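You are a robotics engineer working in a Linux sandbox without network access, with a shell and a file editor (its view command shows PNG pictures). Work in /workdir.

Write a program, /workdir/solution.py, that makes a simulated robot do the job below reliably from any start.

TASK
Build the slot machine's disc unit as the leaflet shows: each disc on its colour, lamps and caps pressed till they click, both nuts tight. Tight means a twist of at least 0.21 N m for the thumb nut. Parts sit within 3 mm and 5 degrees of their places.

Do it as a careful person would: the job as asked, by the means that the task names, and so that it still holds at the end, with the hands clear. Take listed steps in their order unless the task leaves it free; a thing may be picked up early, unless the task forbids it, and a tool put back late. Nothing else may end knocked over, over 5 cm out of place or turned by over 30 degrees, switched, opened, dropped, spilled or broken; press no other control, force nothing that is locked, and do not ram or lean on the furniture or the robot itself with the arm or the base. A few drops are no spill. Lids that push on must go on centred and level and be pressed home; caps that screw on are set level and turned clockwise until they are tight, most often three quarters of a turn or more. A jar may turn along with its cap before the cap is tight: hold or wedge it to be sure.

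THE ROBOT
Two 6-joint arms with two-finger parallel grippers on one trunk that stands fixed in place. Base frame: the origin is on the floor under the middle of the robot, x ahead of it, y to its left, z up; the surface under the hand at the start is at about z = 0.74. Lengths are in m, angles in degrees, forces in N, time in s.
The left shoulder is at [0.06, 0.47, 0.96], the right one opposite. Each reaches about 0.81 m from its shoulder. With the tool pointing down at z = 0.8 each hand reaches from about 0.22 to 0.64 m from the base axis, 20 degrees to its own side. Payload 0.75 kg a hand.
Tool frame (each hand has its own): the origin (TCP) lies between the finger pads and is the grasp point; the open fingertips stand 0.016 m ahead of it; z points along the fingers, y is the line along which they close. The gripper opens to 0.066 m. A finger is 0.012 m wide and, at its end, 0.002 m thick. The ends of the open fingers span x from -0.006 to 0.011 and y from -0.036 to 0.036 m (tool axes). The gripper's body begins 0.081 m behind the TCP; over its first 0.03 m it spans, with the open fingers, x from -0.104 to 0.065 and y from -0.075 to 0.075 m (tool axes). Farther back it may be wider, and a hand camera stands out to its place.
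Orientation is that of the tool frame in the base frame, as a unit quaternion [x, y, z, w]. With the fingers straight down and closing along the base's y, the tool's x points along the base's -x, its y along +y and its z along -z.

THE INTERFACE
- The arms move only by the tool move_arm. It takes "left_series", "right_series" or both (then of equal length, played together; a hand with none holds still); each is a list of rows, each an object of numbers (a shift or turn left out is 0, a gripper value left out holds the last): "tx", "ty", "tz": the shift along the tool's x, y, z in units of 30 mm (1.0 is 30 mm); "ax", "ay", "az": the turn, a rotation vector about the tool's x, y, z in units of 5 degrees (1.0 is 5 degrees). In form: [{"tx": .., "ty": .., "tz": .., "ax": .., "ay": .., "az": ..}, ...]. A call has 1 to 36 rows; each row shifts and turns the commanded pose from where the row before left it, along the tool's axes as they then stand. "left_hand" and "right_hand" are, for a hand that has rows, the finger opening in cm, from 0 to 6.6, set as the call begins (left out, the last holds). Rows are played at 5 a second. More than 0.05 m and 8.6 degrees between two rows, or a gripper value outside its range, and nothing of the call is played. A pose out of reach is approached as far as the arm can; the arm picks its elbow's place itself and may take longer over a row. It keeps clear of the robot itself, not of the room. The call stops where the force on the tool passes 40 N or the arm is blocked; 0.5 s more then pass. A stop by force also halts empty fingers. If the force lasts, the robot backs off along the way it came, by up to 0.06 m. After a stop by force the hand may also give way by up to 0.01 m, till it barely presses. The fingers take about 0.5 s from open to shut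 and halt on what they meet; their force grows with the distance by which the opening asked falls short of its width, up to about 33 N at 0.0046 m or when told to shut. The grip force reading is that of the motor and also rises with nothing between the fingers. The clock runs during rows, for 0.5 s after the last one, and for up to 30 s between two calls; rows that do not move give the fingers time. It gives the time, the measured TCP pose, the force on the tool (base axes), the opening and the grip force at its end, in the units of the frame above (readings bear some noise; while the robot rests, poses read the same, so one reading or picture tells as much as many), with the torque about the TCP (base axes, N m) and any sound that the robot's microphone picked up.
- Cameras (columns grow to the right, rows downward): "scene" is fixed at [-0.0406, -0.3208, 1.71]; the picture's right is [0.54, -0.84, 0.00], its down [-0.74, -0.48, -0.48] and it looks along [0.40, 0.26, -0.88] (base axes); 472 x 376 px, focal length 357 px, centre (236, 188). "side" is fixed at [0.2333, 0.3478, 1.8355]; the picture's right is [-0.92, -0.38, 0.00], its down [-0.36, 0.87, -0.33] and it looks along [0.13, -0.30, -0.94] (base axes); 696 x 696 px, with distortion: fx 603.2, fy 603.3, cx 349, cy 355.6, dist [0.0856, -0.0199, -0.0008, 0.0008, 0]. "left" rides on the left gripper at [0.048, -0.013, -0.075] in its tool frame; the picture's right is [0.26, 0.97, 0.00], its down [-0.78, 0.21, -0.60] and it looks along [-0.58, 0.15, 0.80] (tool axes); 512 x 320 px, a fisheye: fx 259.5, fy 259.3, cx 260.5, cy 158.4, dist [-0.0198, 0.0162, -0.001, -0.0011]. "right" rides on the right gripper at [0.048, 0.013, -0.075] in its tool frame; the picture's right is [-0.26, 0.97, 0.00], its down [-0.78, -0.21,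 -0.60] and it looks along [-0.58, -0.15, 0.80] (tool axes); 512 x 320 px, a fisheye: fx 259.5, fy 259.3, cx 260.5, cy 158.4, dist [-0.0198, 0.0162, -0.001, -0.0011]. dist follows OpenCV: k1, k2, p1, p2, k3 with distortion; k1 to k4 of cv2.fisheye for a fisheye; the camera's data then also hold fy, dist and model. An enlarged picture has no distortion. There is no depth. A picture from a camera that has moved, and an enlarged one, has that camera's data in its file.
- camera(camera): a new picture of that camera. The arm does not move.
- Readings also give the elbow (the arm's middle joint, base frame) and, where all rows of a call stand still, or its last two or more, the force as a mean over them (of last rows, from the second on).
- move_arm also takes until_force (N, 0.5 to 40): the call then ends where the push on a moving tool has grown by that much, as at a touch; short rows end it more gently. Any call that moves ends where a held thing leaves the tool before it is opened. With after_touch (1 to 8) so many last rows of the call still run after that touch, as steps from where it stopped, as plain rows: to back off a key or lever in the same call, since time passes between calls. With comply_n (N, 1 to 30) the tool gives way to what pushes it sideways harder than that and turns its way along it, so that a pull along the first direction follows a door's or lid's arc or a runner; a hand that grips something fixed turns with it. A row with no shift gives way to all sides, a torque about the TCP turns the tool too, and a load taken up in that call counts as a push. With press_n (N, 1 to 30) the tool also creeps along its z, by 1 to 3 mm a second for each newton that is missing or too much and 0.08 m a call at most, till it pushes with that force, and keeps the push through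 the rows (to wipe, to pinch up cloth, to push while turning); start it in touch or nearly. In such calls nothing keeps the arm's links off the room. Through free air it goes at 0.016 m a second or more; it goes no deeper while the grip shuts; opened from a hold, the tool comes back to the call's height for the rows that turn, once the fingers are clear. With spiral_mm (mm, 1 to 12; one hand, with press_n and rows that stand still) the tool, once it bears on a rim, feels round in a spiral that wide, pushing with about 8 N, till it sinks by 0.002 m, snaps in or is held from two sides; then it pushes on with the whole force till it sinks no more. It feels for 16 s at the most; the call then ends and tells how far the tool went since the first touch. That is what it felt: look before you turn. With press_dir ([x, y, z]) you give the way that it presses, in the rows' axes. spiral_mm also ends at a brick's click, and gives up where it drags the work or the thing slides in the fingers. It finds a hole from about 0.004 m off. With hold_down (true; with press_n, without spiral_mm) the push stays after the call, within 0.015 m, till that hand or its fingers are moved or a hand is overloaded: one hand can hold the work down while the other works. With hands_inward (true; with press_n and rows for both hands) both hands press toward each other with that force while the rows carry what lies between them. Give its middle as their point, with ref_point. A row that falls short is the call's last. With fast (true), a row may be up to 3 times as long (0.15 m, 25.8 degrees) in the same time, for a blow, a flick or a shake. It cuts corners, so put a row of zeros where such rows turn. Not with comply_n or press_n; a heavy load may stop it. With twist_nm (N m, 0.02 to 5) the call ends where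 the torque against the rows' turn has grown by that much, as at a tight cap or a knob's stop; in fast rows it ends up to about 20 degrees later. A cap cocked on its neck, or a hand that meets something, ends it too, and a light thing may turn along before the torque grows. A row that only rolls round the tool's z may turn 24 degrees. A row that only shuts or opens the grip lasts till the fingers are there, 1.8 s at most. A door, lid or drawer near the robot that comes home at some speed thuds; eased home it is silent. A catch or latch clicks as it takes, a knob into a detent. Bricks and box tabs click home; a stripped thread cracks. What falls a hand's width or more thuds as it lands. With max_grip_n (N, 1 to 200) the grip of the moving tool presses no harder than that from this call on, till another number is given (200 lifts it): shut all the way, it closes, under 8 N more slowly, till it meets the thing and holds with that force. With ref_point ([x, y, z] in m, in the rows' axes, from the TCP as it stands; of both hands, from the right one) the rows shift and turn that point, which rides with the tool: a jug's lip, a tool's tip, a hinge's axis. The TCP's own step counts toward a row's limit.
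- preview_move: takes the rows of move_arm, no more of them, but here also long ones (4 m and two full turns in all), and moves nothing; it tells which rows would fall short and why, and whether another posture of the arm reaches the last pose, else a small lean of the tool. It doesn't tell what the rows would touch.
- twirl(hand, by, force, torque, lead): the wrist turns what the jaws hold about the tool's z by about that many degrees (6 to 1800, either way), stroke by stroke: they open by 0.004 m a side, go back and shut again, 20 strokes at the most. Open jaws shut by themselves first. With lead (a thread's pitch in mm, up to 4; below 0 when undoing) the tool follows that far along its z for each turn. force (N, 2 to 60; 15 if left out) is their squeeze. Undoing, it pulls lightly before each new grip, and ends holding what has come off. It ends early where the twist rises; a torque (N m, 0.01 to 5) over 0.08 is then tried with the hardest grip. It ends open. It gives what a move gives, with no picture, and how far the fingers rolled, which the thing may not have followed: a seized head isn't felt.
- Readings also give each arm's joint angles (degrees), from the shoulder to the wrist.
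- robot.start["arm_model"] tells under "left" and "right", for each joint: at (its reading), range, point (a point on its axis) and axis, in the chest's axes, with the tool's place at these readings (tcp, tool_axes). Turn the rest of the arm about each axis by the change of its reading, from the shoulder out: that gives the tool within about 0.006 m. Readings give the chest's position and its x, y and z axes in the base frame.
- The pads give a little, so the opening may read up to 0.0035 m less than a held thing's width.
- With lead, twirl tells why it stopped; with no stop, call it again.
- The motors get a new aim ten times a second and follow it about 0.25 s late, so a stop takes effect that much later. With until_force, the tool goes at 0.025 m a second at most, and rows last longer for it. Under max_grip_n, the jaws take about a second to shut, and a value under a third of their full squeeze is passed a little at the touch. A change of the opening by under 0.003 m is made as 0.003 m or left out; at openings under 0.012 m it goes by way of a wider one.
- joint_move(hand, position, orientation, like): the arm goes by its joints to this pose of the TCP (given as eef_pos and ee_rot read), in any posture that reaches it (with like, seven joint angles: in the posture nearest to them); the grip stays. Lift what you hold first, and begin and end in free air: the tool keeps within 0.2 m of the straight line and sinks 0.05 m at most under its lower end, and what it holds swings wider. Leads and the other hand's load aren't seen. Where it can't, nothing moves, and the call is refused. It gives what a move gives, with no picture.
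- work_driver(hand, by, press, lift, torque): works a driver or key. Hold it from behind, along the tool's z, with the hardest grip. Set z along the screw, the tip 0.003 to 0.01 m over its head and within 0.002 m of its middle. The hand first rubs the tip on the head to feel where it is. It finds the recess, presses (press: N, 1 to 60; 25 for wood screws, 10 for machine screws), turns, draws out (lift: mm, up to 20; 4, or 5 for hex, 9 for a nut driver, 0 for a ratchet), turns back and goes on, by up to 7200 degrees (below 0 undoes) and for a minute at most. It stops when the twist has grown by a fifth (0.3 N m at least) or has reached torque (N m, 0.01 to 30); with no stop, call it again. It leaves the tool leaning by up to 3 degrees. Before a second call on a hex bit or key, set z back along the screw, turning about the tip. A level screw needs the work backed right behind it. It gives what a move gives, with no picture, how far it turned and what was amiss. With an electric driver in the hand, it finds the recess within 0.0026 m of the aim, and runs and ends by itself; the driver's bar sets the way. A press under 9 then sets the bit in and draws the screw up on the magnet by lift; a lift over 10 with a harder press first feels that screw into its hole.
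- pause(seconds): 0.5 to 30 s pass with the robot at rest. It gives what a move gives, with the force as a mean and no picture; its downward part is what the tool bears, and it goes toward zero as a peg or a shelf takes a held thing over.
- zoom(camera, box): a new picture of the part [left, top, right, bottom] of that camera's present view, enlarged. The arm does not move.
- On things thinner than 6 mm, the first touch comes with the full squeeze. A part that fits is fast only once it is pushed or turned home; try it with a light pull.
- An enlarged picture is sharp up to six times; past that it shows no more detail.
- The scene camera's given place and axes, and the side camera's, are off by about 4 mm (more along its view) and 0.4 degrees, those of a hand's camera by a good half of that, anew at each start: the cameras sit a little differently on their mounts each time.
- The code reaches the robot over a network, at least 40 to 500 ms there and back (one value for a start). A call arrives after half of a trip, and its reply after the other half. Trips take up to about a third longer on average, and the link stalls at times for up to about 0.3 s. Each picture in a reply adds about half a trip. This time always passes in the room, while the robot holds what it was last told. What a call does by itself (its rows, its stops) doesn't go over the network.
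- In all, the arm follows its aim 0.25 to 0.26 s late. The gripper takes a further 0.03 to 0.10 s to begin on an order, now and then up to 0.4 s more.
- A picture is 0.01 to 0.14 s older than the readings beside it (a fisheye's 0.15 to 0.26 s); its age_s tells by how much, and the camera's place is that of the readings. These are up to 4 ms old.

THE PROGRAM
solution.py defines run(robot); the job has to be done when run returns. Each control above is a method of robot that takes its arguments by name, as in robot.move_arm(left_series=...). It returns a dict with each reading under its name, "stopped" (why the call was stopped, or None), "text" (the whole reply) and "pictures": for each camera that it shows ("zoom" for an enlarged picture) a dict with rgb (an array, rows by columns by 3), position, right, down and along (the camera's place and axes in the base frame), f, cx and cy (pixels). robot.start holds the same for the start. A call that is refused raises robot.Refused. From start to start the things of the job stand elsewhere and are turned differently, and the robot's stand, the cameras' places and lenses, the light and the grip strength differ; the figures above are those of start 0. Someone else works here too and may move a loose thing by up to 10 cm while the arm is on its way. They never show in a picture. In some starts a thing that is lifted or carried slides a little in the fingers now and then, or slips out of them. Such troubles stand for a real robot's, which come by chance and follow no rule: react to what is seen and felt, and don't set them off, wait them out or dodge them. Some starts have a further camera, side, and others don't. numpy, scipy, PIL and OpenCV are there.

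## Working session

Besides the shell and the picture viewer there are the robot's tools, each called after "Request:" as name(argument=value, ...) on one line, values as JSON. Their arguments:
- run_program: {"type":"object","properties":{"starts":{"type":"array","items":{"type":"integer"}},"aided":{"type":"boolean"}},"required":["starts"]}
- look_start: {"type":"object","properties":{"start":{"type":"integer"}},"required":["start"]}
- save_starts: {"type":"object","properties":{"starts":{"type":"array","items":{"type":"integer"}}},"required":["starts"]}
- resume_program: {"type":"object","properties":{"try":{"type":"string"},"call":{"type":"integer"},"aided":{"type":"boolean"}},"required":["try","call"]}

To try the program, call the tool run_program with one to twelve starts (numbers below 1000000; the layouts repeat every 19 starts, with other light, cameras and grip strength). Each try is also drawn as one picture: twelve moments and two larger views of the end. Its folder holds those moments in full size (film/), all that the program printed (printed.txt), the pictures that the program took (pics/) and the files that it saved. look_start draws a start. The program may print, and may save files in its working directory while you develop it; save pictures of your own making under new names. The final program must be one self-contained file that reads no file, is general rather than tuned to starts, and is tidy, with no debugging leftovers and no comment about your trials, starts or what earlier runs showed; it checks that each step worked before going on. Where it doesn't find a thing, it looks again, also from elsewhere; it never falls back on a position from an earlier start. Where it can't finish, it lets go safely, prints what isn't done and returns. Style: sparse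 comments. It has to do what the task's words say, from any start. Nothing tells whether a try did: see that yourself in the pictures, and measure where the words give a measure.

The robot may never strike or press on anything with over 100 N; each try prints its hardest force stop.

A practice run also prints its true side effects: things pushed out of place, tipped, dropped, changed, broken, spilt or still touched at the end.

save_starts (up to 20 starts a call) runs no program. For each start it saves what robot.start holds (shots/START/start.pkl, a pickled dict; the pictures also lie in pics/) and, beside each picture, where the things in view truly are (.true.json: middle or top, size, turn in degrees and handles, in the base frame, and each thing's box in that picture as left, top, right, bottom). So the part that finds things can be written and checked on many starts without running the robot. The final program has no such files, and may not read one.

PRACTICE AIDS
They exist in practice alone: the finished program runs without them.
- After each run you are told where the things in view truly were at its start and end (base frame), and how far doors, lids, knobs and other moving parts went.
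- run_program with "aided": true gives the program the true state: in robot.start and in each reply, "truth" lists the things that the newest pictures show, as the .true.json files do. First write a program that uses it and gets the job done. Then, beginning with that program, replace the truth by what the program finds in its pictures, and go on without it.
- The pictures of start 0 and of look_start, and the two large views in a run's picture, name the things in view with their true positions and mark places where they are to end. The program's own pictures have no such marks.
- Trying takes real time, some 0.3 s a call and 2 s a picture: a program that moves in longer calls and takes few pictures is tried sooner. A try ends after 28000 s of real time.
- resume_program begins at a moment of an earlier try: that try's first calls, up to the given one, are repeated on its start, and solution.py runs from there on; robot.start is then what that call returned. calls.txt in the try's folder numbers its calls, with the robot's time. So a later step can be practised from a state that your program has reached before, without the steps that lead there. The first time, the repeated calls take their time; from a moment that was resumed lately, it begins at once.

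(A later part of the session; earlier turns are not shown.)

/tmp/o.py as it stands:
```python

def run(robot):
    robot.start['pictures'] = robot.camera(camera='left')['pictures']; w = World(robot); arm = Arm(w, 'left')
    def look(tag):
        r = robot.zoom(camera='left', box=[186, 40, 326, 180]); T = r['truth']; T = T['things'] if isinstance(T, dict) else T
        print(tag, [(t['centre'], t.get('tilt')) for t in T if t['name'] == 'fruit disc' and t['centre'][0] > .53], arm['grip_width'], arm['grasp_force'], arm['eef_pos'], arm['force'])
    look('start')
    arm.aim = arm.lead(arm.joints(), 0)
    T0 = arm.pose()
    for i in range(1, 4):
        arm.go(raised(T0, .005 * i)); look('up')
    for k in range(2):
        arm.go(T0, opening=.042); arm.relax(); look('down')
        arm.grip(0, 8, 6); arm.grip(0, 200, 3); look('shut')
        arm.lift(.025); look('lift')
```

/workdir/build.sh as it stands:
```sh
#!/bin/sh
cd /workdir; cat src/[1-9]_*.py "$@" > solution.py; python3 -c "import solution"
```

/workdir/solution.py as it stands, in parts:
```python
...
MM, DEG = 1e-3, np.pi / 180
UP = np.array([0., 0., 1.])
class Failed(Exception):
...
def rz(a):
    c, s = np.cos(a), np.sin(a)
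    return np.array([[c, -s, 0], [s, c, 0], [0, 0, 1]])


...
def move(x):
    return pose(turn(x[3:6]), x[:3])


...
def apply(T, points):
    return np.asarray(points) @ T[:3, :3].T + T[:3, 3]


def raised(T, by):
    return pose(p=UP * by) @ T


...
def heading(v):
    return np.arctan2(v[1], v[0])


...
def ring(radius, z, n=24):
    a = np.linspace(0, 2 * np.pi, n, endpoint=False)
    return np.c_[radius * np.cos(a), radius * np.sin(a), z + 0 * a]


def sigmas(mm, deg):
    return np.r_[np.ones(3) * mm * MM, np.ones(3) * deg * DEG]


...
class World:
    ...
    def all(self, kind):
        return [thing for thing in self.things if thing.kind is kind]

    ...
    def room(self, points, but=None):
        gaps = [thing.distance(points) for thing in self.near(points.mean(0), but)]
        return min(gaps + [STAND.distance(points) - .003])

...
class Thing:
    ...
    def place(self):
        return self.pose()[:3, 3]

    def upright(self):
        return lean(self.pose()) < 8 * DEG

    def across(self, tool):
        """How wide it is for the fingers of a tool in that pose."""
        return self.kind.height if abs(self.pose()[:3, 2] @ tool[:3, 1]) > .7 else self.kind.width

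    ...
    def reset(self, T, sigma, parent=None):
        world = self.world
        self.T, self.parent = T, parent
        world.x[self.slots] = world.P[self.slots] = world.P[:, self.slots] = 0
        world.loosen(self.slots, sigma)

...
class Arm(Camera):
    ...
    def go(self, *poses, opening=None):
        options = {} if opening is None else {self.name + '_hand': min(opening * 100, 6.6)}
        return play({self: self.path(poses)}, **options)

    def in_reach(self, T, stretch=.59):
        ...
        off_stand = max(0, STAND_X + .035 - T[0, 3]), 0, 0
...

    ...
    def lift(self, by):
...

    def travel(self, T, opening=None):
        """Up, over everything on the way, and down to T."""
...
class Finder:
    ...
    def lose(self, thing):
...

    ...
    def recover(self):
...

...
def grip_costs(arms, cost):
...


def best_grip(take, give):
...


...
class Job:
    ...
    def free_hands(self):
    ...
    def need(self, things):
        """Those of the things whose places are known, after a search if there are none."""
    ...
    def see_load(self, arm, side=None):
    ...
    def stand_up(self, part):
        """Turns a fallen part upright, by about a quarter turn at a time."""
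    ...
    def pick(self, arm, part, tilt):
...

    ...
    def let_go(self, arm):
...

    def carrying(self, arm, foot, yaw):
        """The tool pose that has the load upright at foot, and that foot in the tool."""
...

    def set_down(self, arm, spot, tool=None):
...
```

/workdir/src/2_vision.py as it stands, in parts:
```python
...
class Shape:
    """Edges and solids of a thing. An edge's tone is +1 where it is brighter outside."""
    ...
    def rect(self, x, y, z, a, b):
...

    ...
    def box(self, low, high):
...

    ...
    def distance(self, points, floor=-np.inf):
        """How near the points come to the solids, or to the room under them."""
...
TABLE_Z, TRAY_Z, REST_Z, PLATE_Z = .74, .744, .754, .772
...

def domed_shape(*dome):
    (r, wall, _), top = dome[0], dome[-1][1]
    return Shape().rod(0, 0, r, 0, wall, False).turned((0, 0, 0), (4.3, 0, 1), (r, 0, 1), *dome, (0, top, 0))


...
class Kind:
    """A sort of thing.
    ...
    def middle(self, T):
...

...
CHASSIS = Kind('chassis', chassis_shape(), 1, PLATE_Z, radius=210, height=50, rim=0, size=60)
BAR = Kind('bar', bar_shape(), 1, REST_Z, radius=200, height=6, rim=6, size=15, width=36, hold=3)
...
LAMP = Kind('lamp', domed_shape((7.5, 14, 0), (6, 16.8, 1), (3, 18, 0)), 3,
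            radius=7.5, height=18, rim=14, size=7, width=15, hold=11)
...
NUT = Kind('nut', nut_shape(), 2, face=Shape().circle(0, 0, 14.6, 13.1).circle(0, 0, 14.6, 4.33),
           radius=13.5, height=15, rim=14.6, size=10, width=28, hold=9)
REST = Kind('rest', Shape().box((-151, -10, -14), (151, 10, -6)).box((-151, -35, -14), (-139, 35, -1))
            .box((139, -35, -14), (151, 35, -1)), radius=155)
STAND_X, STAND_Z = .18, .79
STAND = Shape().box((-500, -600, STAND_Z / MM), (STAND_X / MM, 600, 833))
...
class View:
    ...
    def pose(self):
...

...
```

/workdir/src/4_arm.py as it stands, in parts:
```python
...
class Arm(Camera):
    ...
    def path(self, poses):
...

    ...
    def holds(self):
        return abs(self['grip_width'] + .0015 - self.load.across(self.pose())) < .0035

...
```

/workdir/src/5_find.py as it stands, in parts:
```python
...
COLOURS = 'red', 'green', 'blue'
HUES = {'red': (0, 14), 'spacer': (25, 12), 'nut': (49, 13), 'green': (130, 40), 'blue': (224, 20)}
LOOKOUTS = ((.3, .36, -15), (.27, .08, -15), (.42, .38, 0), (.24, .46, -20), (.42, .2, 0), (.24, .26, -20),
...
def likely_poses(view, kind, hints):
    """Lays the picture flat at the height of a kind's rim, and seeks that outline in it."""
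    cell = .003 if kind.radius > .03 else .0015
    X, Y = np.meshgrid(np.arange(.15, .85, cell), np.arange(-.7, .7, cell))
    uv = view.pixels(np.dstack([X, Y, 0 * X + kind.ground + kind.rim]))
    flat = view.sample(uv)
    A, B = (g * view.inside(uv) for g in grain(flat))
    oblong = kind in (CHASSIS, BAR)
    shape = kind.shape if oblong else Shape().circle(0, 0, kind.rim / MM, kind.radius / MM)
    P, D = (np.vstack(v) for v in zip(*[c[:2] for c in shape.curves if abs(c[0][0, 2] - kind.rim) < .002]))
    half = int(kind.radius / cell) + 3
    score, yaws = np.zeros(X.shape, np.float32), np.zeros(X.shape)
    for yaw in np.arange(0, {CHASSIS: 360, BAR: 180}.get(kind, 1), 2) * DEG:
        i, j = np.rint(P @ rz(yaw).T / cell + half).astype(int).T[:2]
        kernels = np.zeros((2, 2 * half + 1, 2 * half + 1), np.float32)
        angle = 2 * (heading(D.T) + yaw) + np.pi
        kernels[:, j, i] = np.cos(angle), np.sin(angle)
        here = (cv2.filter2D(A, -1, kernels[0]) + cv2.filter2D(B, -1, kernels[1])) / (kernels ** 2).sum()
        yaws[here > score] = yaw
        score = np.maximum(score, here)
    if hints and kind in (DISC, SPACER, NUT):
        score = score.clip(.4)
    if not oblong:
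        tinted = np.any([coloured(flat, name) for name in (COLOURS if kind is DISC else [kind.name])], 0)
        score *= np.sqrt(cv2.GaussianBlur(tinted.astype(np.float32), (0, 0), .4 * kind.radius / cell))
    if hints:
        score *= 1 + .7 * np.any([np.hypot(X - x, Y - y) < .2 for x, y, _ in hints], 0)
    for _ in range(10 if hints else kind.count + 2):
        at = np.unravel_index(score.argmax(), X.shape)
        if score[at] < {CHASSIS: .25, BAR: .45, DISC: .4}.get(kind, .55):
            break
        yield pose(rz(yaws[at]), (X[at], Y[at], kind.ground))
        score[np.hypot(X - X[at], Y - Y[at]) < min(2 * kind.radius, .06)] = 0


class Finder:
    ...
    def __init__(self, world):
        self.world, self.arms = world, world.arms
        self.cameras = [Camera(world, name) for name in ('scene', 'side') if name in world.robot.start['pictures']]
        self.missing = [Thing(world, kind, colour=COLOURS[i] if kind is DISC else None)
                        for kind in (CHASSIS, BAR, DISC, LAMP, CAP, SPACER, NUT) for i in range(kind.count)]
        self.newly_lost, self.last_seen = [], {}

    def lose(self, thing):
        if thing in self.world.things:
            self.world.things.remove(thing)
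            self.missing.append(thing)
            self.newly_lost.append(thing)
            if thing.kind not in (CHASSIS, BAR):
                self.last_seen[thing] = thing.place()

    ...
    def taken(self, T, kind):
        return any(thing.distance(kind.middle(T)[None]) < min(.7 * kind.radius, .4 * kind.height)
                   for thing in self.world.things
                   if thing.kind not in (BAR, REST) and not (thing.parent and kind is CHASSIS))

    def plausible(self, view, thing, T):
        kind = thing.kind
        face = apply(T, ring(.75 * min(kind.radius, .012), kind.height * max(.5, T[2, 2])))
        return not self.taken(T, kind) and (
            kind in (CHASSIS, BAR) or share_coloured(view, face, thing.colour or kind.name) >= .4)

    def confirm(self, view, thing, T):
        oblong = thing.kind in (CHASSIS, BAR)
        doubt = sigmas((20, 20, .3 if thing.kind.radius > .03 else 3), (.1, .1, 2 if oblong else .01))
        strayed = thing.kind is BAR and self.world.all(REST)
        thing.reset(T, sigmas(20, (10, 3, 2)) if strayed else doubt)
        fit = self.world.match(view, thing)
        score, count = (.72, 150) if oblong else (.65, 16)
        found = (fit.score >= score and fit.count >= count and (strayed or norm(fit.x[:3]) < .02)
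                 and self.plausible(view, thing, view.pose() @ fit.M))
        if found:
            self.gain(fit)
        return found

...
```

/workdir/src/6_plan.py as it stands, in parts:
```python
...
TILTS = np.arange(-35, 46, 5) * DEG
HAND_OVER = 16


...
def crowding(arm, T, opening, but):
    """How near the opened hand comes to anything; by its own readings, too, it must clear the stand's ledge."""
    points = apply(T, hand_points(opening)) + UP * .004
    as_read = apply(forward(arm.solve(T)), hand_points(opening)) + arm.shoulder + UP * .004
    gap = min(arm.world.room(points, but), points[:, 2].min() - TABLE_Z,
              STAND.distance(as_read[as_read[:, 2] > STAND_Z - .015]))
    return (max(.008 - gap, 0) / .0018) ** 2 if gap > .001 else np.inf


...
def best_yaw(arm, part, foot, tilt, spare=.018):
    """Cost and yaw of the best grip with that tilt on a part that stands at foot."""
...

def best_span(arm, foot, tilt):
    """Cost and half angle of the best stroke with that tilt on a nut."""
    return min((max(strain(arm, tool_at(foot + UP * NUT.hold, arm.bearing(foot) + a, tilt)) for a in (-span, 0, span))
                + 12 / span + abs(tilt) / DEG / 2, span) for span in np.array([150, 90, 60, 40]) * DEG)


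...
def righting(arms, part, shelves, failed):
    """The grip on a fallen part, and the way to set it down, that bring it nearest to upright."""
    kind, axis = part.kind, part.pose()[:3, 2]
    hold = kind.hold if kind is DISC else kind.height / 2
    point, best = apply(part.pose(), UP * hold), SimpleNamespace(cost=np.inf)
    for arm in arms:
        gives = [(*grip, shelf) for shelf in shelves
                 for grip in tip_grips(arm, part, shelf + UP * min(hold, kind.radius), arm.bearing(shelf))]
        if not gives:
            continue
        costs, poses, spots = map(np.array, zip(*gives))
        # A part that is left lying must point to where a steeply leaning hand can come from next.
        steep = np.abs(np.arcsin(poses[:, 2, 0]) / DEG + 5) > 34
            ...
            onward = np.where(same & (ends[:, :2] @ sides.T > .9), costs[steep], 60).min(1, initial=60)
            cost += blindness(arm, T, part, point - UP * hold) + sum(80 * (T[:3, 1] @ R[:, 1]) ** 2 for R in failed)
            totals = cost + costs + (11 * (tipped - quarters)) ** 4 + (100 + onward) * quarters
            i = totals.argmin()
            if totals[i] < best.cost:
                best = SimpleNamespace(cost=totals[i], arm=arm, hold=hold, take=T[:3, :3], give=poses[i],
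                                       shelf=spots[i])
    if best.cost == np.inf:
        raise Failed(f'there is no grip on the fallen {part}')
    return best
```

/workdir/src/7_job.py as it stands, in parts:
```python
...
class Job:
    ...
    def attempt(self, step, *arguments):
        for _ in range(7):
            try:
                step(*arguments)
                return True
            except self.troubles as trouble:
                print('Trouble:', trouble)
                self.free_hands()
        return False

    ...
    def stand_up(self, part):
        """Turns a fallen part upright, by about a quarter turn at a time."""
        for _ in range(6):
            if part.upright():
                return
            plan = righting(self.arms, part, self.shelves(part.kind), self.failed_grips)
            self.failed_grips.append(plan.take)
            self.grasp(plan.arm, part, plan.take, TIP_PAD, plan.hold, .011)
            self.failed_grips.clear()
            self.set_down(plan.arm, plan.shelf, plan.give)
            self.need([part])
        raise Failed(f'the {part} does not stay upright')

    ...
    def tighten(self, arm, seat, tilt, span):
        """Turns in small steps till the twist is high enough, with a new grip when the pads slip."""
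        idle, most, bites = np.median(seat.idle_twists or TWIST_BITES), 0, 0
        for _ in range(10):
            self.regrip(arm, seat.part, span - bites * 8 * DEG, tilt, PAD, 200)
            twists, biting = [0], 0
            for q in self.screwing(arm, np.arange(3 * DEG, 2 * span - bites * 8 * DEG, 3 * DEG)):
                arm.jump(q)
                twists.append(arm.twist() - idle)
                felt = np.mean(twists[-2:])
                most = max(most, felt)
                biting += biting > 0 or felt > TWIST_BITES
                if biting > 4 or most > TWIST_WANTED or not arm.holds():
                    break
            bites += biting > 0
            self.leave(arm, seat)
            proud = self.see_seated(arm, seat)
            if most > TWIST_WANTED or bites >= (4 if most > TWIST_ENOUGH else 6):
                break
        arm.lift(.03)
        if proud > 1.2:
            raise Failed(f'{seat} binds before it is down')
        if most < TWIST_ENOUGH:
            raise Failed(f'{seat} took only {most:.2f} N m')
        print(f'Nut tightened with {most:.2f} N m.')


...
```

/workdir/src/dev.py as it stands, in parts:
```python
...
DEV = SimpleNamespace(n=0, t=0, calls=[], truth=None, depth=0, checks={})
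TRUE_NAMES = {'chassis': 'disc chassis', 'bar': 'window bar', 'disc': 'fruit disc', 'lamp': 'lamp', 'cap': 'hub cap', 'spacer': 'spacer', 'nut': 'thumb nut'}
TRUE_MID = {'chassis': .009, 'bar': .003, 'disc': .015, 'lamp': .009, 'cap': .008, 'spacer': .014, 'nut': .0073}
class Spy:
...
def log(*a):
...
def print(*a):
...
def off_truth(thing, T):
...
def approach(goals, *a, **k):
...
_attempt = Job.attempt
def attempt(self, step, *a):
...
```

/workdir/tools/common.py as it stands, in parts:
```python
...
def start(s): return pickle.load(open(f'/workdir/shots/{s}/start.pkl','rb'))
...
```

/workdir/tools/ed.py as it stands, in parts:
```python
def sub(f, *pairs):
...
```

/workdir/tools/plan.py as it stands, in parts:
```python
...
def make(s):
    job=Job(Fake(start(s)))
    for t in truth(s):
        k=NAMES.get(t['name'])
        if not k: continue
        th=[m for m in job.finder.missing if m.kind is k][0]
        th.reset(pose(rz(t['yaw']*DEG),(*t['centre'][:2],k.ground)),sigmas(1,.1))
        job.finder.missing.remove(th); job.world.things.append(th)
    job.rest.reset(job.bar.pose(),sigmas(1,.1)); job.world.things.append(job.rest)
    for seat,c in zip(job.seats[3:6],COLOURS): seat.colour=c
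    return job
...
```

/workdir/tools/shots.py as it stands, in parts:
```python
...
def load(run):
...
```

View /tmp/v.png

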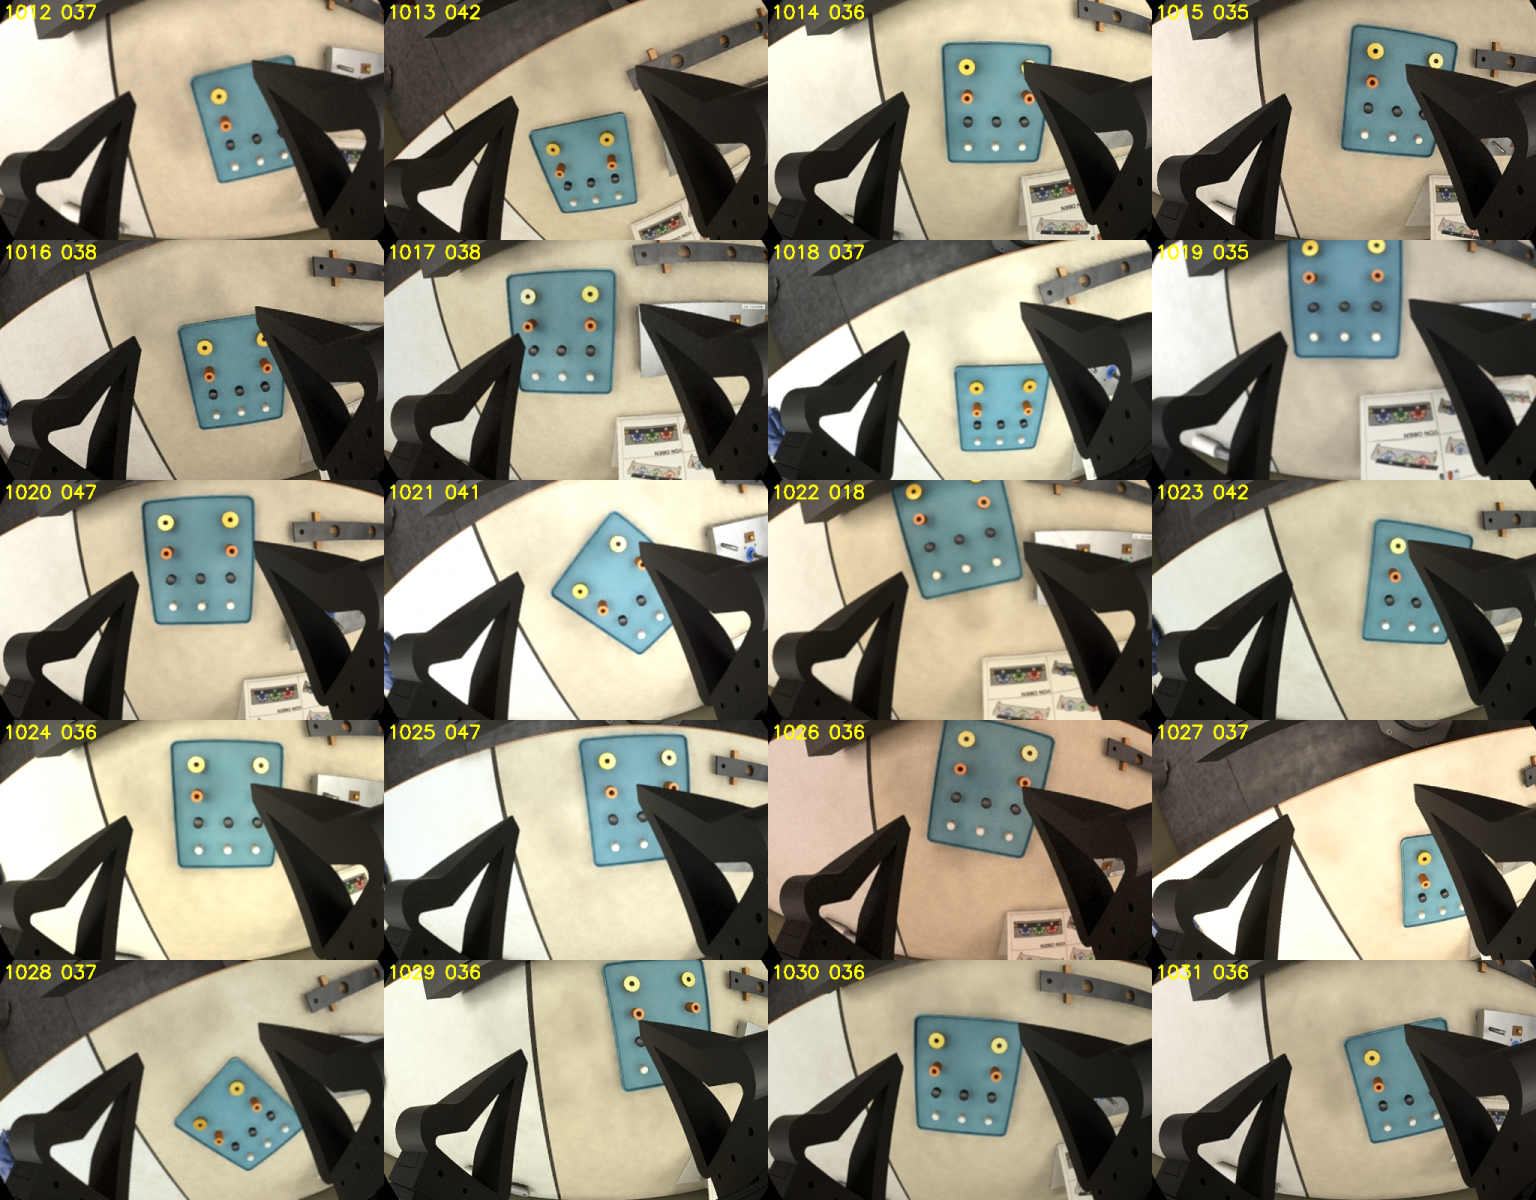

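```bash
cd /workdir && cp -r src /tmp/src_v2 && python3 - <<'E'
import sys; sys.path.insert(0,'tools')
from ed import *
sub('2_vision.py','''def domed_shape(''','''def tray_shape():
    shape = Shape().rect(0, 0, 12, 95, 117.5).rect(0, 0, 0, 95, 117.5)
    for x, y in ((-95, -117.5), (92, 114.5)):
        shape.box((x, -117.5, 0), (x + 3, 117.5, 12)).box((-95, y, 0), (95, y + 3, 12))
    return shape


def domed_shape(''',
'''DISC = Kind('disc\'''','''TRAY = Kind('tray', tray_shape(), 1, TABLE_Z, radius=150, height=12, rim=12, size=60)
DISC = Kind('disc\'''',
'''STAND_X, STAND_Z = .18, .79''','''OBLONG = CHASSIS, BAR, TRAY
STAND_X, STAND_Z = .18, .79''')
sub('5_find.py','''    oblong = kind in (CHASSIS, BAR)
    shape''','''    oblong = kind in OBLONG
    shape''',
'''{CHASSIS: 360, BAR: 180}''','''{CHASSIS: 360, BAR: 180, TRAY: 180}''',
'''    if not oblong:
        tinted''','''    if kind not in (CHASSIS, BAR):
        tinted''',
'''HUES = {'red': (0, 14), 'spacer': (25, 12), 'nut': (49, 13), 'green': (130, 40), 'blue': (224, 20)}''',
'''HUES = {'red': (0, 14), 'spacer': (25, 12), 'nut': (49, 13), 'green': (130, 40), 'tray': (195, 25), 'blue': (224, 20)}''',
'''{CHASSIS: .25, BAR: .45, DISC: .4}''','''{CHASSIS: .25, BAR: .45, TRAY: .4, DISC: .4}''',
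'''for kind in (CHASSIS, BAR, DISC, LAMP''','''for kind in (*OBLONG, DISC, LAMP''',
'''            if thing.kind not in (CHASSIS, BAR):
                self.last_seen''','''            if thing.kind not in OBLONG:
                self.last_seen''',
'''        return any(thing.distance(kind.middle(T)[None]) < min(.7 * kind.radius, .4 * kind.height)
                   for thing in self.world.things
                   if thing.kind not in (BAR, REST) and not (thing.parent and kind is CHASSIS))''',
'''        return kind is not TRAY and any(
            thing.distance(kind.middle(T)[None]) < min(.7 * kind.radius, .4 * kind.height)
            for thing in self.world.things
            if thing.kind not in (BAR, REST, TRAY) and not (thing.parent and kind is CHASSIS))''',
'''            kind in (CHASSIS, BAR) or share''','''            kind in OBLONG or share''',
'''oblong = thing.kind in (CHASSIS, BAR)''','''oblong = thing.kind in OBLONG''')
sub('4_arm.py','''self.load.across(self.pose())) < .0035''','''self.load.across(self.pose())) < .0025''',
'''abs(self['grip_width'] + .0015 -''','''abs(self['grip_width'] + .0018 -''')
sub('6_plan.py','''    """How near the opened hand comes to anything; by its own readings, too, it must clear the stand's ledge."""
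''','''    """How near the opened hand comes to anything, and the closing fingertips to the tray's rim.

    The hand must also clear the stand's ledge by its own readings.
    """
''',
'''    gap = min(arm.world.room(points, but), points[:, 2].min() - TABLE_Z,
              STAND.distance(as_read[as_read[:, 2] > STAND_Z - .015]))''',
'''    tips = apply(T, [*product((-.0014, .0083), np.linspace(-.5, .5, 17) * opening, [.016])])
    gap = min(arm.world.room(points, but), points[:, 2].min() - TABLE_Z,
              STAND.distance(as_read[as_read[:, 2] > STAND_Z - .015]),
              *[tray.distance(tips) for tray in arm.world.all(TRAY)])''',
'''def best_span(''','''def cornered(arms, part):
    return all(best_yaw(arm, part, part.place(), tilt)[0] == np.inf for tilt, arm in product(TILTS, arms))


def best_span(''',
'''    """The grip on a fallen part, and the way to set it down, that bring it nearest to upright."""''',
'''    """The grip on a fallen or cornered part, and the way to set it down, that bring it nearest to upright."""''',
'''    hold = kind.hold if kind is DISC else kind.height / 2
''','''    hold = kind.hold if kind is DISC else max(kind.height / 2, OVER_RIM * part.upright())
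''',
'''HAND_OVER = 16
''','''HAND_OVER, OVER_RIM = 16, .0125
''',
'''there is no grip on the fallen {part}''','''there is no grip on the {part}''')
sub('7_job.py','''        """Turns a fallen part upright, by about a quarter turn at a time."""
        for _ in range(6):
            if part.upright():''','''        """Takes a part out of a corner, or turns it upright by about a quarter turn at a time."""
        for _ in range(6):
            if part.upright() and not cornered(self.arms, part):''',
'''for _ in range(7):''','''for _ in range(10):''')
sub('dev.py',"""'nut': 'thumb nut'}""","""'nut': 'thumb nut', 'tray': 'parts tray'}""","""'nut': .0073}""","""'nut': .0073, 'tray': .006}""")
E
./build.sh && python3 - <<'E'
import re
s=open('/workdir/tools/plan.py').read()
s=s.replace("    job.rest.reset(job.bar.pose()","""    if hasattr(S,'TRAY'):
        lam=np.mean([t.place() for t in job.world.all(LAMP)],0); nut=np.mean([t.place() for t in job.world.all(NUT)],0)
        th=[m for m in job.finder.missing if m.kind is TRAY][0]
        if len(job.world.all(LAMP))==3 and len(job.world.all(NUT))==2:
            th.reset(pose(rz(heading(lam-nut)-np.pi/2),(*(lam+nut)[:2]/2,TABLE_Z)),sigmas(1,.1)); job.finder.missing.remove(th); job.world.things.append(th)
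    job.rest.reset(job.bar.pose()""",1)
open('/workdir/tools/plan.py','w').write(s)
E
nproc; (for s in $(seq 0 18); do echo $s; done) | xargs -P 4 -n 1 python3 tools/plan.py 2>&1 | sort -n > /tmp/plan_new.txt
cp /tmp/final_v2.py solution.py; (for s in $(seq 0 18); do echo $s; done) | xargs -P 4 -n 1 python3 tools/plan.py 2>&1 | sort -n > /tmp/plan_old.txt; ./build.sh
python3 - <<'E'
import re
old={l.split()[0]:l for l in open('/tmp/plan_old.txt') if 'cpu' in l}; new={l.split()[0]:l for l in open('/tmp/plan_new.txt') if 'cpu' in l}
for s in old:
    a,b=old[s].split('|'),new[s].split('|')
    print(a[0],b[0],[(x.strip(),y.strip()) for x,y in zip(a[1:],b[1:]) if x!=y])
E
grep -v cpu /tmp/plan_new.txt | head -30
```

```text
2
0 cpu 11.7/3.0   0 cpu 12.8/3.1   []
1 cpu 11.8/3.0   1 cpu 12.3/3.2   []
2 cpu 12.9/3.4   2 cpu 13.9/3.5   []
3 cpu 12.1/4.0   3 cpu 13.3/4.1   []
4 cpu 9.2/2.2   4 cpu 10.6/2.6   []
5 cpu 16.9/4.4   5 cpu 18.7/5.0   []
6 cpu 6.3/2.4   6 cpu 7.4/2.8   []
7 cpu 9.6/2.2   7 cpu 10.8/2.6   []
8 cpu 15.2/3.2   8 cpu 16.3/3.5   []
9 cpu 11.5/3.3   9 cpu 12.3/3.4   []
10 cpu 6.9/3.2   10 cpu 7.6/3.5   []
11 cpu 10.3/2.3   11 cpu 11.2/2.5   []
12 cpu 12.2/3.2   12 cpu 13.2/3.5   []
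13 cpu 8.1/2.7   13 cpu 8.9/2.9   []
14 cpu 9.3/3.3   14 cpu 10.0/3.4   []
15 cpu 13.0/4.8   15 cpu 14.6/5.3   []
16 cpu 13.6/3.4   16 cpu 14.9/3.7   []
17 cpu 9.1/3.3   17 cpu 9.9/3.5   []
18 cpu 11.1/3.2   18 cpu 12.5/3.6   []
```

```bash
cd /workdir && cat > tools/x_rim.py <<'E'

_righting = righting
def righting(arms, part, *a):
    p = _righting(arms, part, *a); held = part.pose()[:3, 2] @ p.take
    log('RIGHT', part, part.place() * 1e3, 'cost %.0f %s tilts %.0f %.0f y%.0f -> %.0f' % (p.cost, p.arm.name, -np.arcsin(p.take[2, 0]) / DEG, -np.arcsin(p.give[2, 0]) / DEG, abs(held[1]), np.arccos(p.give[2, :3] @ held) / DEG), p.shelf * 1e3, off_truth(part, part.pose()))
    return p
def _run(robot):
    global MOST_CALLS
    job = Job(robot); out = []
    rng = np.random.default_rng(int(abs(robot.start['pictures']['scene']['position'][0]) * 1e6))
    job.attempt(job.survey)
    if not job.world.all(TRAY): return builtins.print('NO TRAY')
    tray, arm = job.world.all(TRAY)[0], job.arms[1]
    log('TRAY', tray.place() * 1e3, heading(tray.pose()[:, 0]) / DEG)
    def carry(part, spot):
        take = grip_costs(job.arms, lambda a, t: best_yaw(a, part, part.place(), t))
        give = grip_costs(job.arms, lambda a, t: best_yaw(a, part, spot, t))
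        return best_grip(take, give)
    def back(part, home):
        job.finder.recover(); job.need([part]); job.stand_up(part)
        plan = carry(part, home); log('PLAN', plan.cost, plan.tilt / DEG, 'in tray', apply(inv(tray.pose()), part.place()) * 1e3)
        if plan.cost == np.inf: raise Failed('no grip')
        job.pick(plan.arm, part, plan.tilt); job.set_down(plan.arm, home)
    for kind, how in CASES:
        part = rng.choice(job.world.all(kind)); home = part.place()
        for _ in range(12):
            edge = np.array([.092, .1145]) - kind.width / 2 - rng.uniform(.001, .003, 2)
            if how == 'out': edge += kind.width + .007
            if how == 'tip': edge -= .012
            xy = edge * rng.choice([-1, 1], 2)
            if how != 'corner': xy[rng.integers(2)] *= rng.uniform(0, .8)
            spot = apply(tray.pose(), (*xy, .011))
            plan = carry(part, spot + UP * .004)
            if plan.cost < 40 and job.world.room(spot + ring(kind.radius, .012), part) > .006: break
        else: out.append('skip'); continue
        MOST_CALLS = DEV.n + 400
        try:
            job.pick(plan.arm, part, plan.tilt); a = plan.arm
            yaw = best_yaw(a, part, spot + UP * .004, a.tilt)[1]
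            a.travel(a.in_reach(raised(job.carrying(a, spot, yaw)[0], .025))); job.see_load(a)
            if how == 'tip': a.go(a.in_reach(raised(job.carrying(a, spot, yaw)[0], .012) @ move([0, 0, 0, rng.choice([-.5, .5]), 0, 0])))
            else: approach({a: job.carrying(a, spot, yaw)}, .01, .001, 3)
            job.let_go(a); job.finder.lose(part); a.lift(.04)
            log('CASE', part, how, xy * 1e3); n = DEV.n
            ok = _attempt(job, back, part, home); out.append(f'{kind.name}/{how}:{"ok" if ok else "FAIL"}{DEV.n - n}')
        except (Failed, RuntimeError) as e:
            out.append(f'{kind.name}/{how}:{e}'); MOST_CALLS += 100; job.free_hands()
    MOST_CALLS += 100; job.free_hands(); builtins.print(*out)
def print(*a):
    log('PRINT', *a)
    if 'Traceback' in str(a): builtins.print(*a)
E
echo "CASES = [(NUT,'corner'),(CAP,'corner'),(LAMP,'side'),(SPACER,'tip'),(NUT,'out'),(LAMP,'tip')]" > /tmp/o.py
./build.sh src/dev.py tools/x_rim.py /tmp/o.py
```

```text
(no output)
```

Request:
run_program(starts=[1035,1027,1019,1021,1028,1029], aided=true)

```text
start 1035: the program ran to its end; ended at 425 s after 314 calls; force stops 0; side effects: none; picture: runs/045_start1035/film.png
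truly, at the start (base frame, m): disc chassis middle [0.474, 0.023, 0.781], turned -98.0 degrees; fruit disc middle [0.3, 0.458, 0.755], turned 107.0 degrees; fruit disc middle [0.374, 0.312, 0.755], turned 93.0 degrees; fruit disc middle [0.615, 0.343, 0.755], turned -134.0 degrees; window bar middle [0.298, 0.037, 0.757], turned -96.0 degrees; spacer middle [0.441, -0.28, 0.758], turned -93.0 degrees; spacer middle [0.435, -0.384, 0.758], turned -93.0 degrees; lamp middle [0.541, -0.286, 0.753], turned -93.0 degrees; hub cap middle [0.491, -0.283, 0.752], turned -93.0 degrees; lamp middle [0.538, -0.338, 0.753], turned -93.0 degrees; hub cap middle [0.488, -0.335, 0.752], turned -93.0 degrees; lamp middle [0.535, -0.39, 0.753], turned -93.0 degrees; hub cap middle [0.485, -0.387, 0.752], turned -93.0 degrees; thumb nut middle [0.391, -0.278, 0.751], turned -93.0 degrees; thumb nut middle [0.385, -0.381, 0.751], turned -93.0 degrees; wooden rest middle [0.298, 0.037, 0.747], turned -96.0 degrees
truly, at the end (base frame, m): disc chassis middle [0.474, 0.023, 0.781], turned -98.0 degrees; fruit disc middle [0.3, 0.458, 0.755], turned 107.0 degrees; fruit disc middle [0.374, 0.312, 0.755], turned 93.0 degrees; fruit disc middle [0.615, 0.343, 0.755], turned -134.0 degrees; window bar middle [0.298, 0.037, 0.757], turned -96.0 degrees; spacer middle [0.46, -0.298, 0.758], turned -94.0 degrees; spacer middle [0.435, -0.385, 0.758], turned -93.0 degrees; lamp middle [0.543, -0.287, 0.753], turned 103.0 degrees; hub cap middle [0.491, -0.284, 0.752], turned -93.0 degrees; lamp middle [0.538, -0.338, 0.753], turned -93.0 degrees; hub cap middle [0.488, -0.336, 0.752], turned -93.0 degrees; lamp middle [0.536, -0.39, 0.753], turned -64.0 degrees; hub cap middle [0.487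, -0.386, 0.752], turned -124.0 degrees; thumb nut middle [0.433, -0.264, 0.751], turned 165.0 degrees; thumb nut middle [0.385, -0.381, 0.751], turned -81.0 degrees; parts tray middle [0.463, -0.334, 0.746], turned -93.0 degrees
nut/corner:the nut has slipped cap/corner:ok51 lamp/side:ok29 spacer/tip:the spacer is not where it was nut/out:ok31 lamp/tip:ok54

start 1027: the program ran to its end; ended at 158 s after 102 calls; force stops 0; side effects: none; picture: runs/045_start1027/film.png
truly, at the start (base frame, m): disc chassis middle [0.459, 0.101, 0.781], turned -85.0 degrees; fruit disc middle [0.387, 0.534, 0.755], turned -45.0 degrees; fruit disc middle [0.452, 0.385, 0.755], turned -171.0 degrees; fruit disc middle [0.669, 0.403, 0.755], turned 39.0 degrees; window bar middle [0.295, 0.173, 0.757], turned -77.0 degrees; spacer middle [0.515, -0.178, 0.758], turned -95.0 degrees; spacer middle [0.506, -0.281, 0.758], turned -95.0 degrees; lamp middle [0.614, -0.186, 0.753], turned -95.0 degrees; hub cap middle [0.564, -0.182, 0.752], turned -95.0 degrees; lamp middle [0.61, -0.237, 0.753], turned -95.0 degrees; hub cap middle [0.56, -0.234, 0.752], turned -95.0 degrees; lamp middle [0.606, -0.289, 0.753], turned -95.0 degrees; hub cap middle [0.556, -0.285, 0.752], turned -95.0 degrees; thumb nut middle [0.465, -0.174, 0.751], turned -95.0 degrees; thumb nut middle [0.456, -0.278, 0.751], turned -95.0 degrees; wooden rest middle [0.295, 0.173, 0.747], turned -77.0 degrees
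truly, at the end (base frame, m): disc chassis middle [0.459, 0.101, 0.781], turned -85.0 degrees; fruit disc middle [0.387, 0.534, 0.755], turned -45.0 degrees; fruit disc middle [0.452, 0.385, 0.755], turned -171.0 degrees; fruit disc middle [0.669, 0.403, 0.755], turned 39.0 degrees; window bar middle [0.295, 0.173, 0.757], turned -77.0 degrees; spacer middle [0.515, -0.178, 0.758], turned -95.0 degrees; spacer middle [0.506, -0.281, 0.758], turned -95.0 degrees; lamp middle [0.614, -0.186, 0.753], turned -95.0 degrees; hub cap middle [0.564, -0.182, 0.752], turned -95.0 degrees; lamp middle [0.61, -0.237, 0.753], turned -95.0 degrees; hub cap middle [0.56, -0.234, 0.752], turned -95.0 degrees; lamp middle [0.606, -0.289, 0.753], turned -95.0 degrees; hub cap middle [0.556, -0.285, 0.752], turned -95.0 degrees; thumb nut middle [0.465, -0.174, 0.751], turned -95.0 degrees; thumb nut middle [0.456, -0.278, 0.751], turned -95.0 degrees; parts tray middle [0.535, -0.232, 0.746], turned -95.0 degrees
NO TRAY

start 1019: the program ran to its end; ended at 502 s after 391 calls; force stops 0; side effects: none; picture: runs/045_start1019/film.png
truly, at the start (base frame, m): disc chassis middle [0.418, -0.034, 0.781], turned -94.0 degrees; fruit disc middle [0.524, 0.477, 0.755], turned 134.0 degrees; fruit disc middle [0.456, 0.339, 0.755], turned -5.0 degrees; fruit disc middle [0.679, 0.269, 0.755], turned -81.0 degrees; window bar middle [0.261, 0.011, 0.757], turned -106.0 degrees; spacer middle [0.275, -0.321, 0.758], turned -103.0 degrees; spacer middle [0.252, -0.422, 0.758], turned -103.0 degrees; lamp middle [0.373, -0.343, 0.753], turned -103.0 degrees; hub cap middle [0.324, -0.332, 0.752], turned -103.0 degrees; lamp middle [0.361, -0.394, 0.753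], turned -103.0 degrees; hub cap middle [0.312, -0.383, 0.752], turned -103.0 degrees; lamp middle [0.349, -0.445, 0.753], turned -103.0 degrees; hub cap middle [0.301, -0.433, 0.752], turned -103.0 degrees; thumb nut middle [0.227, -0.309, 0.751], turned -103.0 degrees; thumb nut middle [0.203, -0.411, 0.751], turned -103.0 degrees; wooden rest middle [0.261, 0.011, 0.747], turned -106.0 degrees
truly, at the end (base frame, m): disc chassis middle [0.418, -0.034, 0.781], turned -94.0 degrees; fruit disc middle [0.524, 0.477, 0.755], turned 134.0 degrees; fruit disc middle [0.456, 0.339, 0.755], turned -5.0 degrees; fruit disc middle [0.679, 0.269, 0.755], turned -81.0 degrees; window bar middle [0.261, 0.011, 0.757], turned -106.0 degrees; spacer middle [0.276, -0.321, 0.758], turned -104.0 degrees; spacer middle [0.252, -0.424, 0.758], turned -104.0 degrees; lamp middle [0.373, -0.345, 0.753], turned -108.0 degrees; hub cap middle [0.325, -0.332, 0.752], turned 47.0 degrees; lamp middle [0.361, -0.397, 0.753], turned -104.0 degrees; hub cap middle [0.313, -0.385, 0.752], turned -104.0 degrees; lamp middle [0.349, -0.445, 0.753], turned -89.0 degrees; hub cap middle [0.3, -0.435, 0.752], turned -104.0 degrees; thumb nut middle [0.228, -0.311, 0.751], turned -104.0 degrees; thumb nut middle [0.203, -0.411, 0.751], turned -47.0 degrees; parts tray middle [0.288, -0.38, 0.746], turned -104.0 degrees
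nut/corner:ok46 cap/corner:ok64 lamp/side:ok27 spacer/tip:ok27 nut/out:ok49 lamp/tip:ok26

start 1021: the program ran to its end; ended at 680 s after 478 calls; force stops 0; side effects: none; picture: runs/045_start1021/film.png
truly, at the start (base frame, m): disc chassis middle [0.361, 0.062, 0.781], turned -84.0 degrees; fruit disc middle [0.426, 0.504, 0.755], turned 99.0 degrees; fruit disc middle [0.25, 0.411, 0.755], turned 24.0 degrees; fruit disc middle [0.514, 0.381, 0.755], turned 6.0 degrees; window bar middle [0.22, 0.116, 0.757], turned -90.0 degrees; spacer middle [0.361, -0.283, 0.758], turned -50.0 degrees; spacer middle [0.427, -0.363, 0.758], turned -50.0 degrees; lamp middle [0.437, -0.219, 0.753], turned -50.0 degrees; hub cap middle [0.399, -0.251, 0.752], turned -50.0 degrees; lamp middle [0.471, -0.259, 0.753], turned -50.0 degrees; hub cap middle [0.432, -0.291, 0.752], turned -50.0 degrees; lamp middle [0.504, -0.299, 0.753], turned -50.0 degrees; hub cap middle [0.466, -0.331, 0.752], turned -50.0 degrees; thumb nut middle [0.322, -0.315, 0.751], turned -50.0 degrees; thumb nut middle [0.389, -0.395, 0.751], turned -50.0 degrees; wooden rest middle [0.22, 0.116, 0.747], turned -90.0 degrees
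truly, at the end (base frame, m): disc chassis middle [0.361, 0.062, 0.781], turned -84.0 degrees; fruit disc middle [0.426, 0.504, 0.755], turned 99.0 degrees; fruit disc middle [0.25, 0.411, 0.755], turned 24.0 degrees; fruit disc middle [0.514, 0.381, 0.755], turned 6.0 degrees; window bar middle [0.22, 0.116, 0.757], turned -90.0 degrees; spacer middle [0.362, -0.283, 0.758], turned -50.0 degrees; spacer middle [0.427, -0.363, 0.758], turned -76.0 degrees; lamp middle [0.437, -0.218, 0.753], turned -20.0 degrees; hub cap middle [0.4, -0.251, 0.752], turned -50.0 degrees; lamp middle [0.47, -0.259, 0.753], turned -179.0 degrees; hub cap middle [0.435, -0.289, 0.752], turned 80.0 degrees; lamp middle [0.505, -0.298, 0.753], turned -50.0 degrees; hub cap middle [0.467, -0.33, 0.752], turned -50.0 degrees; thumb nut middle [0.323, -0.314, 0.751], turned -1.0 degrees; thumb nut middle [0.39, -0.393, 0.751], turned -19.0 degrees; parts tray middle [0.414, -0.307, 0.746], turned -50.0 degrees
nut/corner:ok46 cap/corner:ok92 lamp/side:ok25 spacer/tip:ok54 nut/out:ok25 lamp/tip:ok57

start 1028: the program ran to its end; ended at 477 s after 386 calls; force stops 0; side effects: none; picture: runs/045_start1028/film.png
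truly, at the start (base frame, m): disc chassis middle [0.461, 0.061, 0.781], turned -97.0 degrees; fruit disc middle [0.323, 0.527, 0.755], turned 84.0 degrees; fruit disc middle [0.286, 0.358, 0.755], turned -8.0 degrees; fruit disc middle [0.533, 0.414, 0.755], turned 68.0 degrees; window bar middle [0.257, 0.019, 0.757], turned -75.0 degrees; spacer middle [0.476, -0.301, 0.758], turned -53.0 degrees; spacer middle [0.538, -0.384, 0.758], turned -53.0 degrees; lamp middle [0.556, -0.241, 0.753], turned -53.0 degrees; hub cap middle [0.516, -0.271, 0.752], turned -53.0 degrees; lamp middle [0.587, -0.283, 0.753], turned -53.0 degrees; hub cap middle [0.547, -0.313, 0.752], turned -53.0 degrees; lamp middle [0.618, -0.324, 0.753], turned -53.0 degrees; hub cap middle [0.578, -0.354, 0.752], turned -53.0 degrees; thumb nut middle [0.436, -0.331, 0.751], turned -53.0 degrees; thumb nut middle [0.498, -0.414, 0.751], turned -53.0 degrees; wooden rest middle [0.257, 0.019, 0.747], turned -75.0 degrees
truly, at the end (base frame, m): disc chassis middle [0.461, 0.061, 0.781], turned -97.0 degrees; fruit disc middle [0.323, 0.527, 0.755], turned 84.0 degrees; fruit disc middle [0.286, 0.358, 0.755], turned -8.0 degrees; fruit disc middle [0.533, 0.414, 0.755], turned 68.0 degrees; window bar middle [0.257, 0.019, 0.757], turned -75.0 degrees; spacer middle [0.477, -0.301, 0.758], turned -53.0 degrees; spacer middle [0.539, -0.384, 0.758], turned -44.0 degrees; lamp middle [0.557, -0.241, 0.753], turned -125.0 degrees; hub cap middle [0.515, -0.271, 0.752], turned 145.0 degrees; lamp middle [0.588, -0.282, 0.753], turned -53.0 degrees; hub cap middle [0.548, -0.312, 0.752], turned -53.0 degrees; lamp middle [0.62, -0.323, 0.753], turned -53.0 degrees; hub cap middle [0.58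, -0.354, 0.752], turned -53.0 degrees; thumb nut middle [0.436, -0.332, 0.751], turned 103.0 degrees; thumb nut middle [0.5, -0.414, 0.751], turned -53.0 degrees; parts tray middle [0.528, -0.327, 0.746], turned -53.0 degrees
nut/corner:ok62 cap/corner:ok48 lamp/side:ok25 spacer/tip:ok25 nut/out:ok28 lamp/tip:ok26

start 1029: the program ran to its end; ended at 717 s after 538 calls; force stops 0; side effects: none; picture: runs/045_start1029/film.png
truly, at the start (base frame, m): disc chassis middle [0.478, 0.107, 0.781], turned -110.0 degrees; fruit disc middle [0.564, 0.575, 0.755], turned -168.0 degrees; fruit disc middle [0.465, 0.412, 0.755], turned -60.0 degrees; fruit disc middle [0.708, 0.343, 0.755], turned -34.0 degrees; window bar middle [0.303, 0.116, 0.757], turned -101.0 degrees; spacer middle [0.312, -0.181, 0.758], turned -93.0 degrees; spacer middle [0.307, -0.285, 0.758], turned -93.0 degrees; lamp middle [0.412, -0.186, 0.753], turned -93.0 degrees; hub cap middle [0.362, -0.184, 0.752], turned -93.0 degrees; lamp middle [0.409, -0.238, 0.753], turned -93.0 degrees; hub cap middle [0.359, -0.235, 0.752], turned -93.0 degrees; lamp middle [0.407, -0.29, 0.753], turned -93.0 degrees; hub cap middle [0.357, -0.287, 0.752], turned -93.0 degrees; thumb nut middle [0.262, -0.179, 0.751], turned -93.0 degrees; thumb nut middle [0.257, -0.283, 0.751], turned -93.0 degrees; parts tray middle [0.334, -0.234, 0.746], turned -93.0 degrees
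truly, at the end (base frame, m): disc chassis middle [0.478, 0.107, 0.781], turned -110.0 degrees; fruit disc middle [0.564, 0.575, 0.755], turned -168.0 degrees; fruit disc middle [0.465, 0.412, 0.755], turned -60.0 degrees; fruit disc middle [0.708, 0.343, 0.755], turned -34.0 degrees; window bar middle [0.303, 0.118, 0.757], turned -101.0 degrees; spacer middle [0.311, -0.181, 0.758], turned 38.0 degrees; spacer middle [0.307, -0.285, 0.758], turned -93.0 degrees; lamp middle [0.411, -0.186, 0.753], turned -92.0 degrees; hub cap middle [0.362, -0.183, 0.752], turned -93.0 degrees; lamp middle [0.409, -0.237, 0.753], turned -178.0 degrees; hub cap middle [0.36, -0.235, 0.752], turned -93.0 degrees; lamp middle [0.408, -0.289, 0.753], turned -59.0 degrees; hub cap middle [0.359, -0.288, 0.752], turned 53.0 degrees; thumb nut middle [0.262, -0.178, 0.751], turned -83.0 degrees; thumb nut middle [0.258, -0.283, 0.751], turned -93.0 degrees; parts tray middle [0.335, -0.234, 0.746], turned -93.0 degrees
nut/corner:ok57 cap/corner:ok81 lamp/side:ok31 spacer/tip:ok92 nut/out:ok25 lamp/tip:ok49
```

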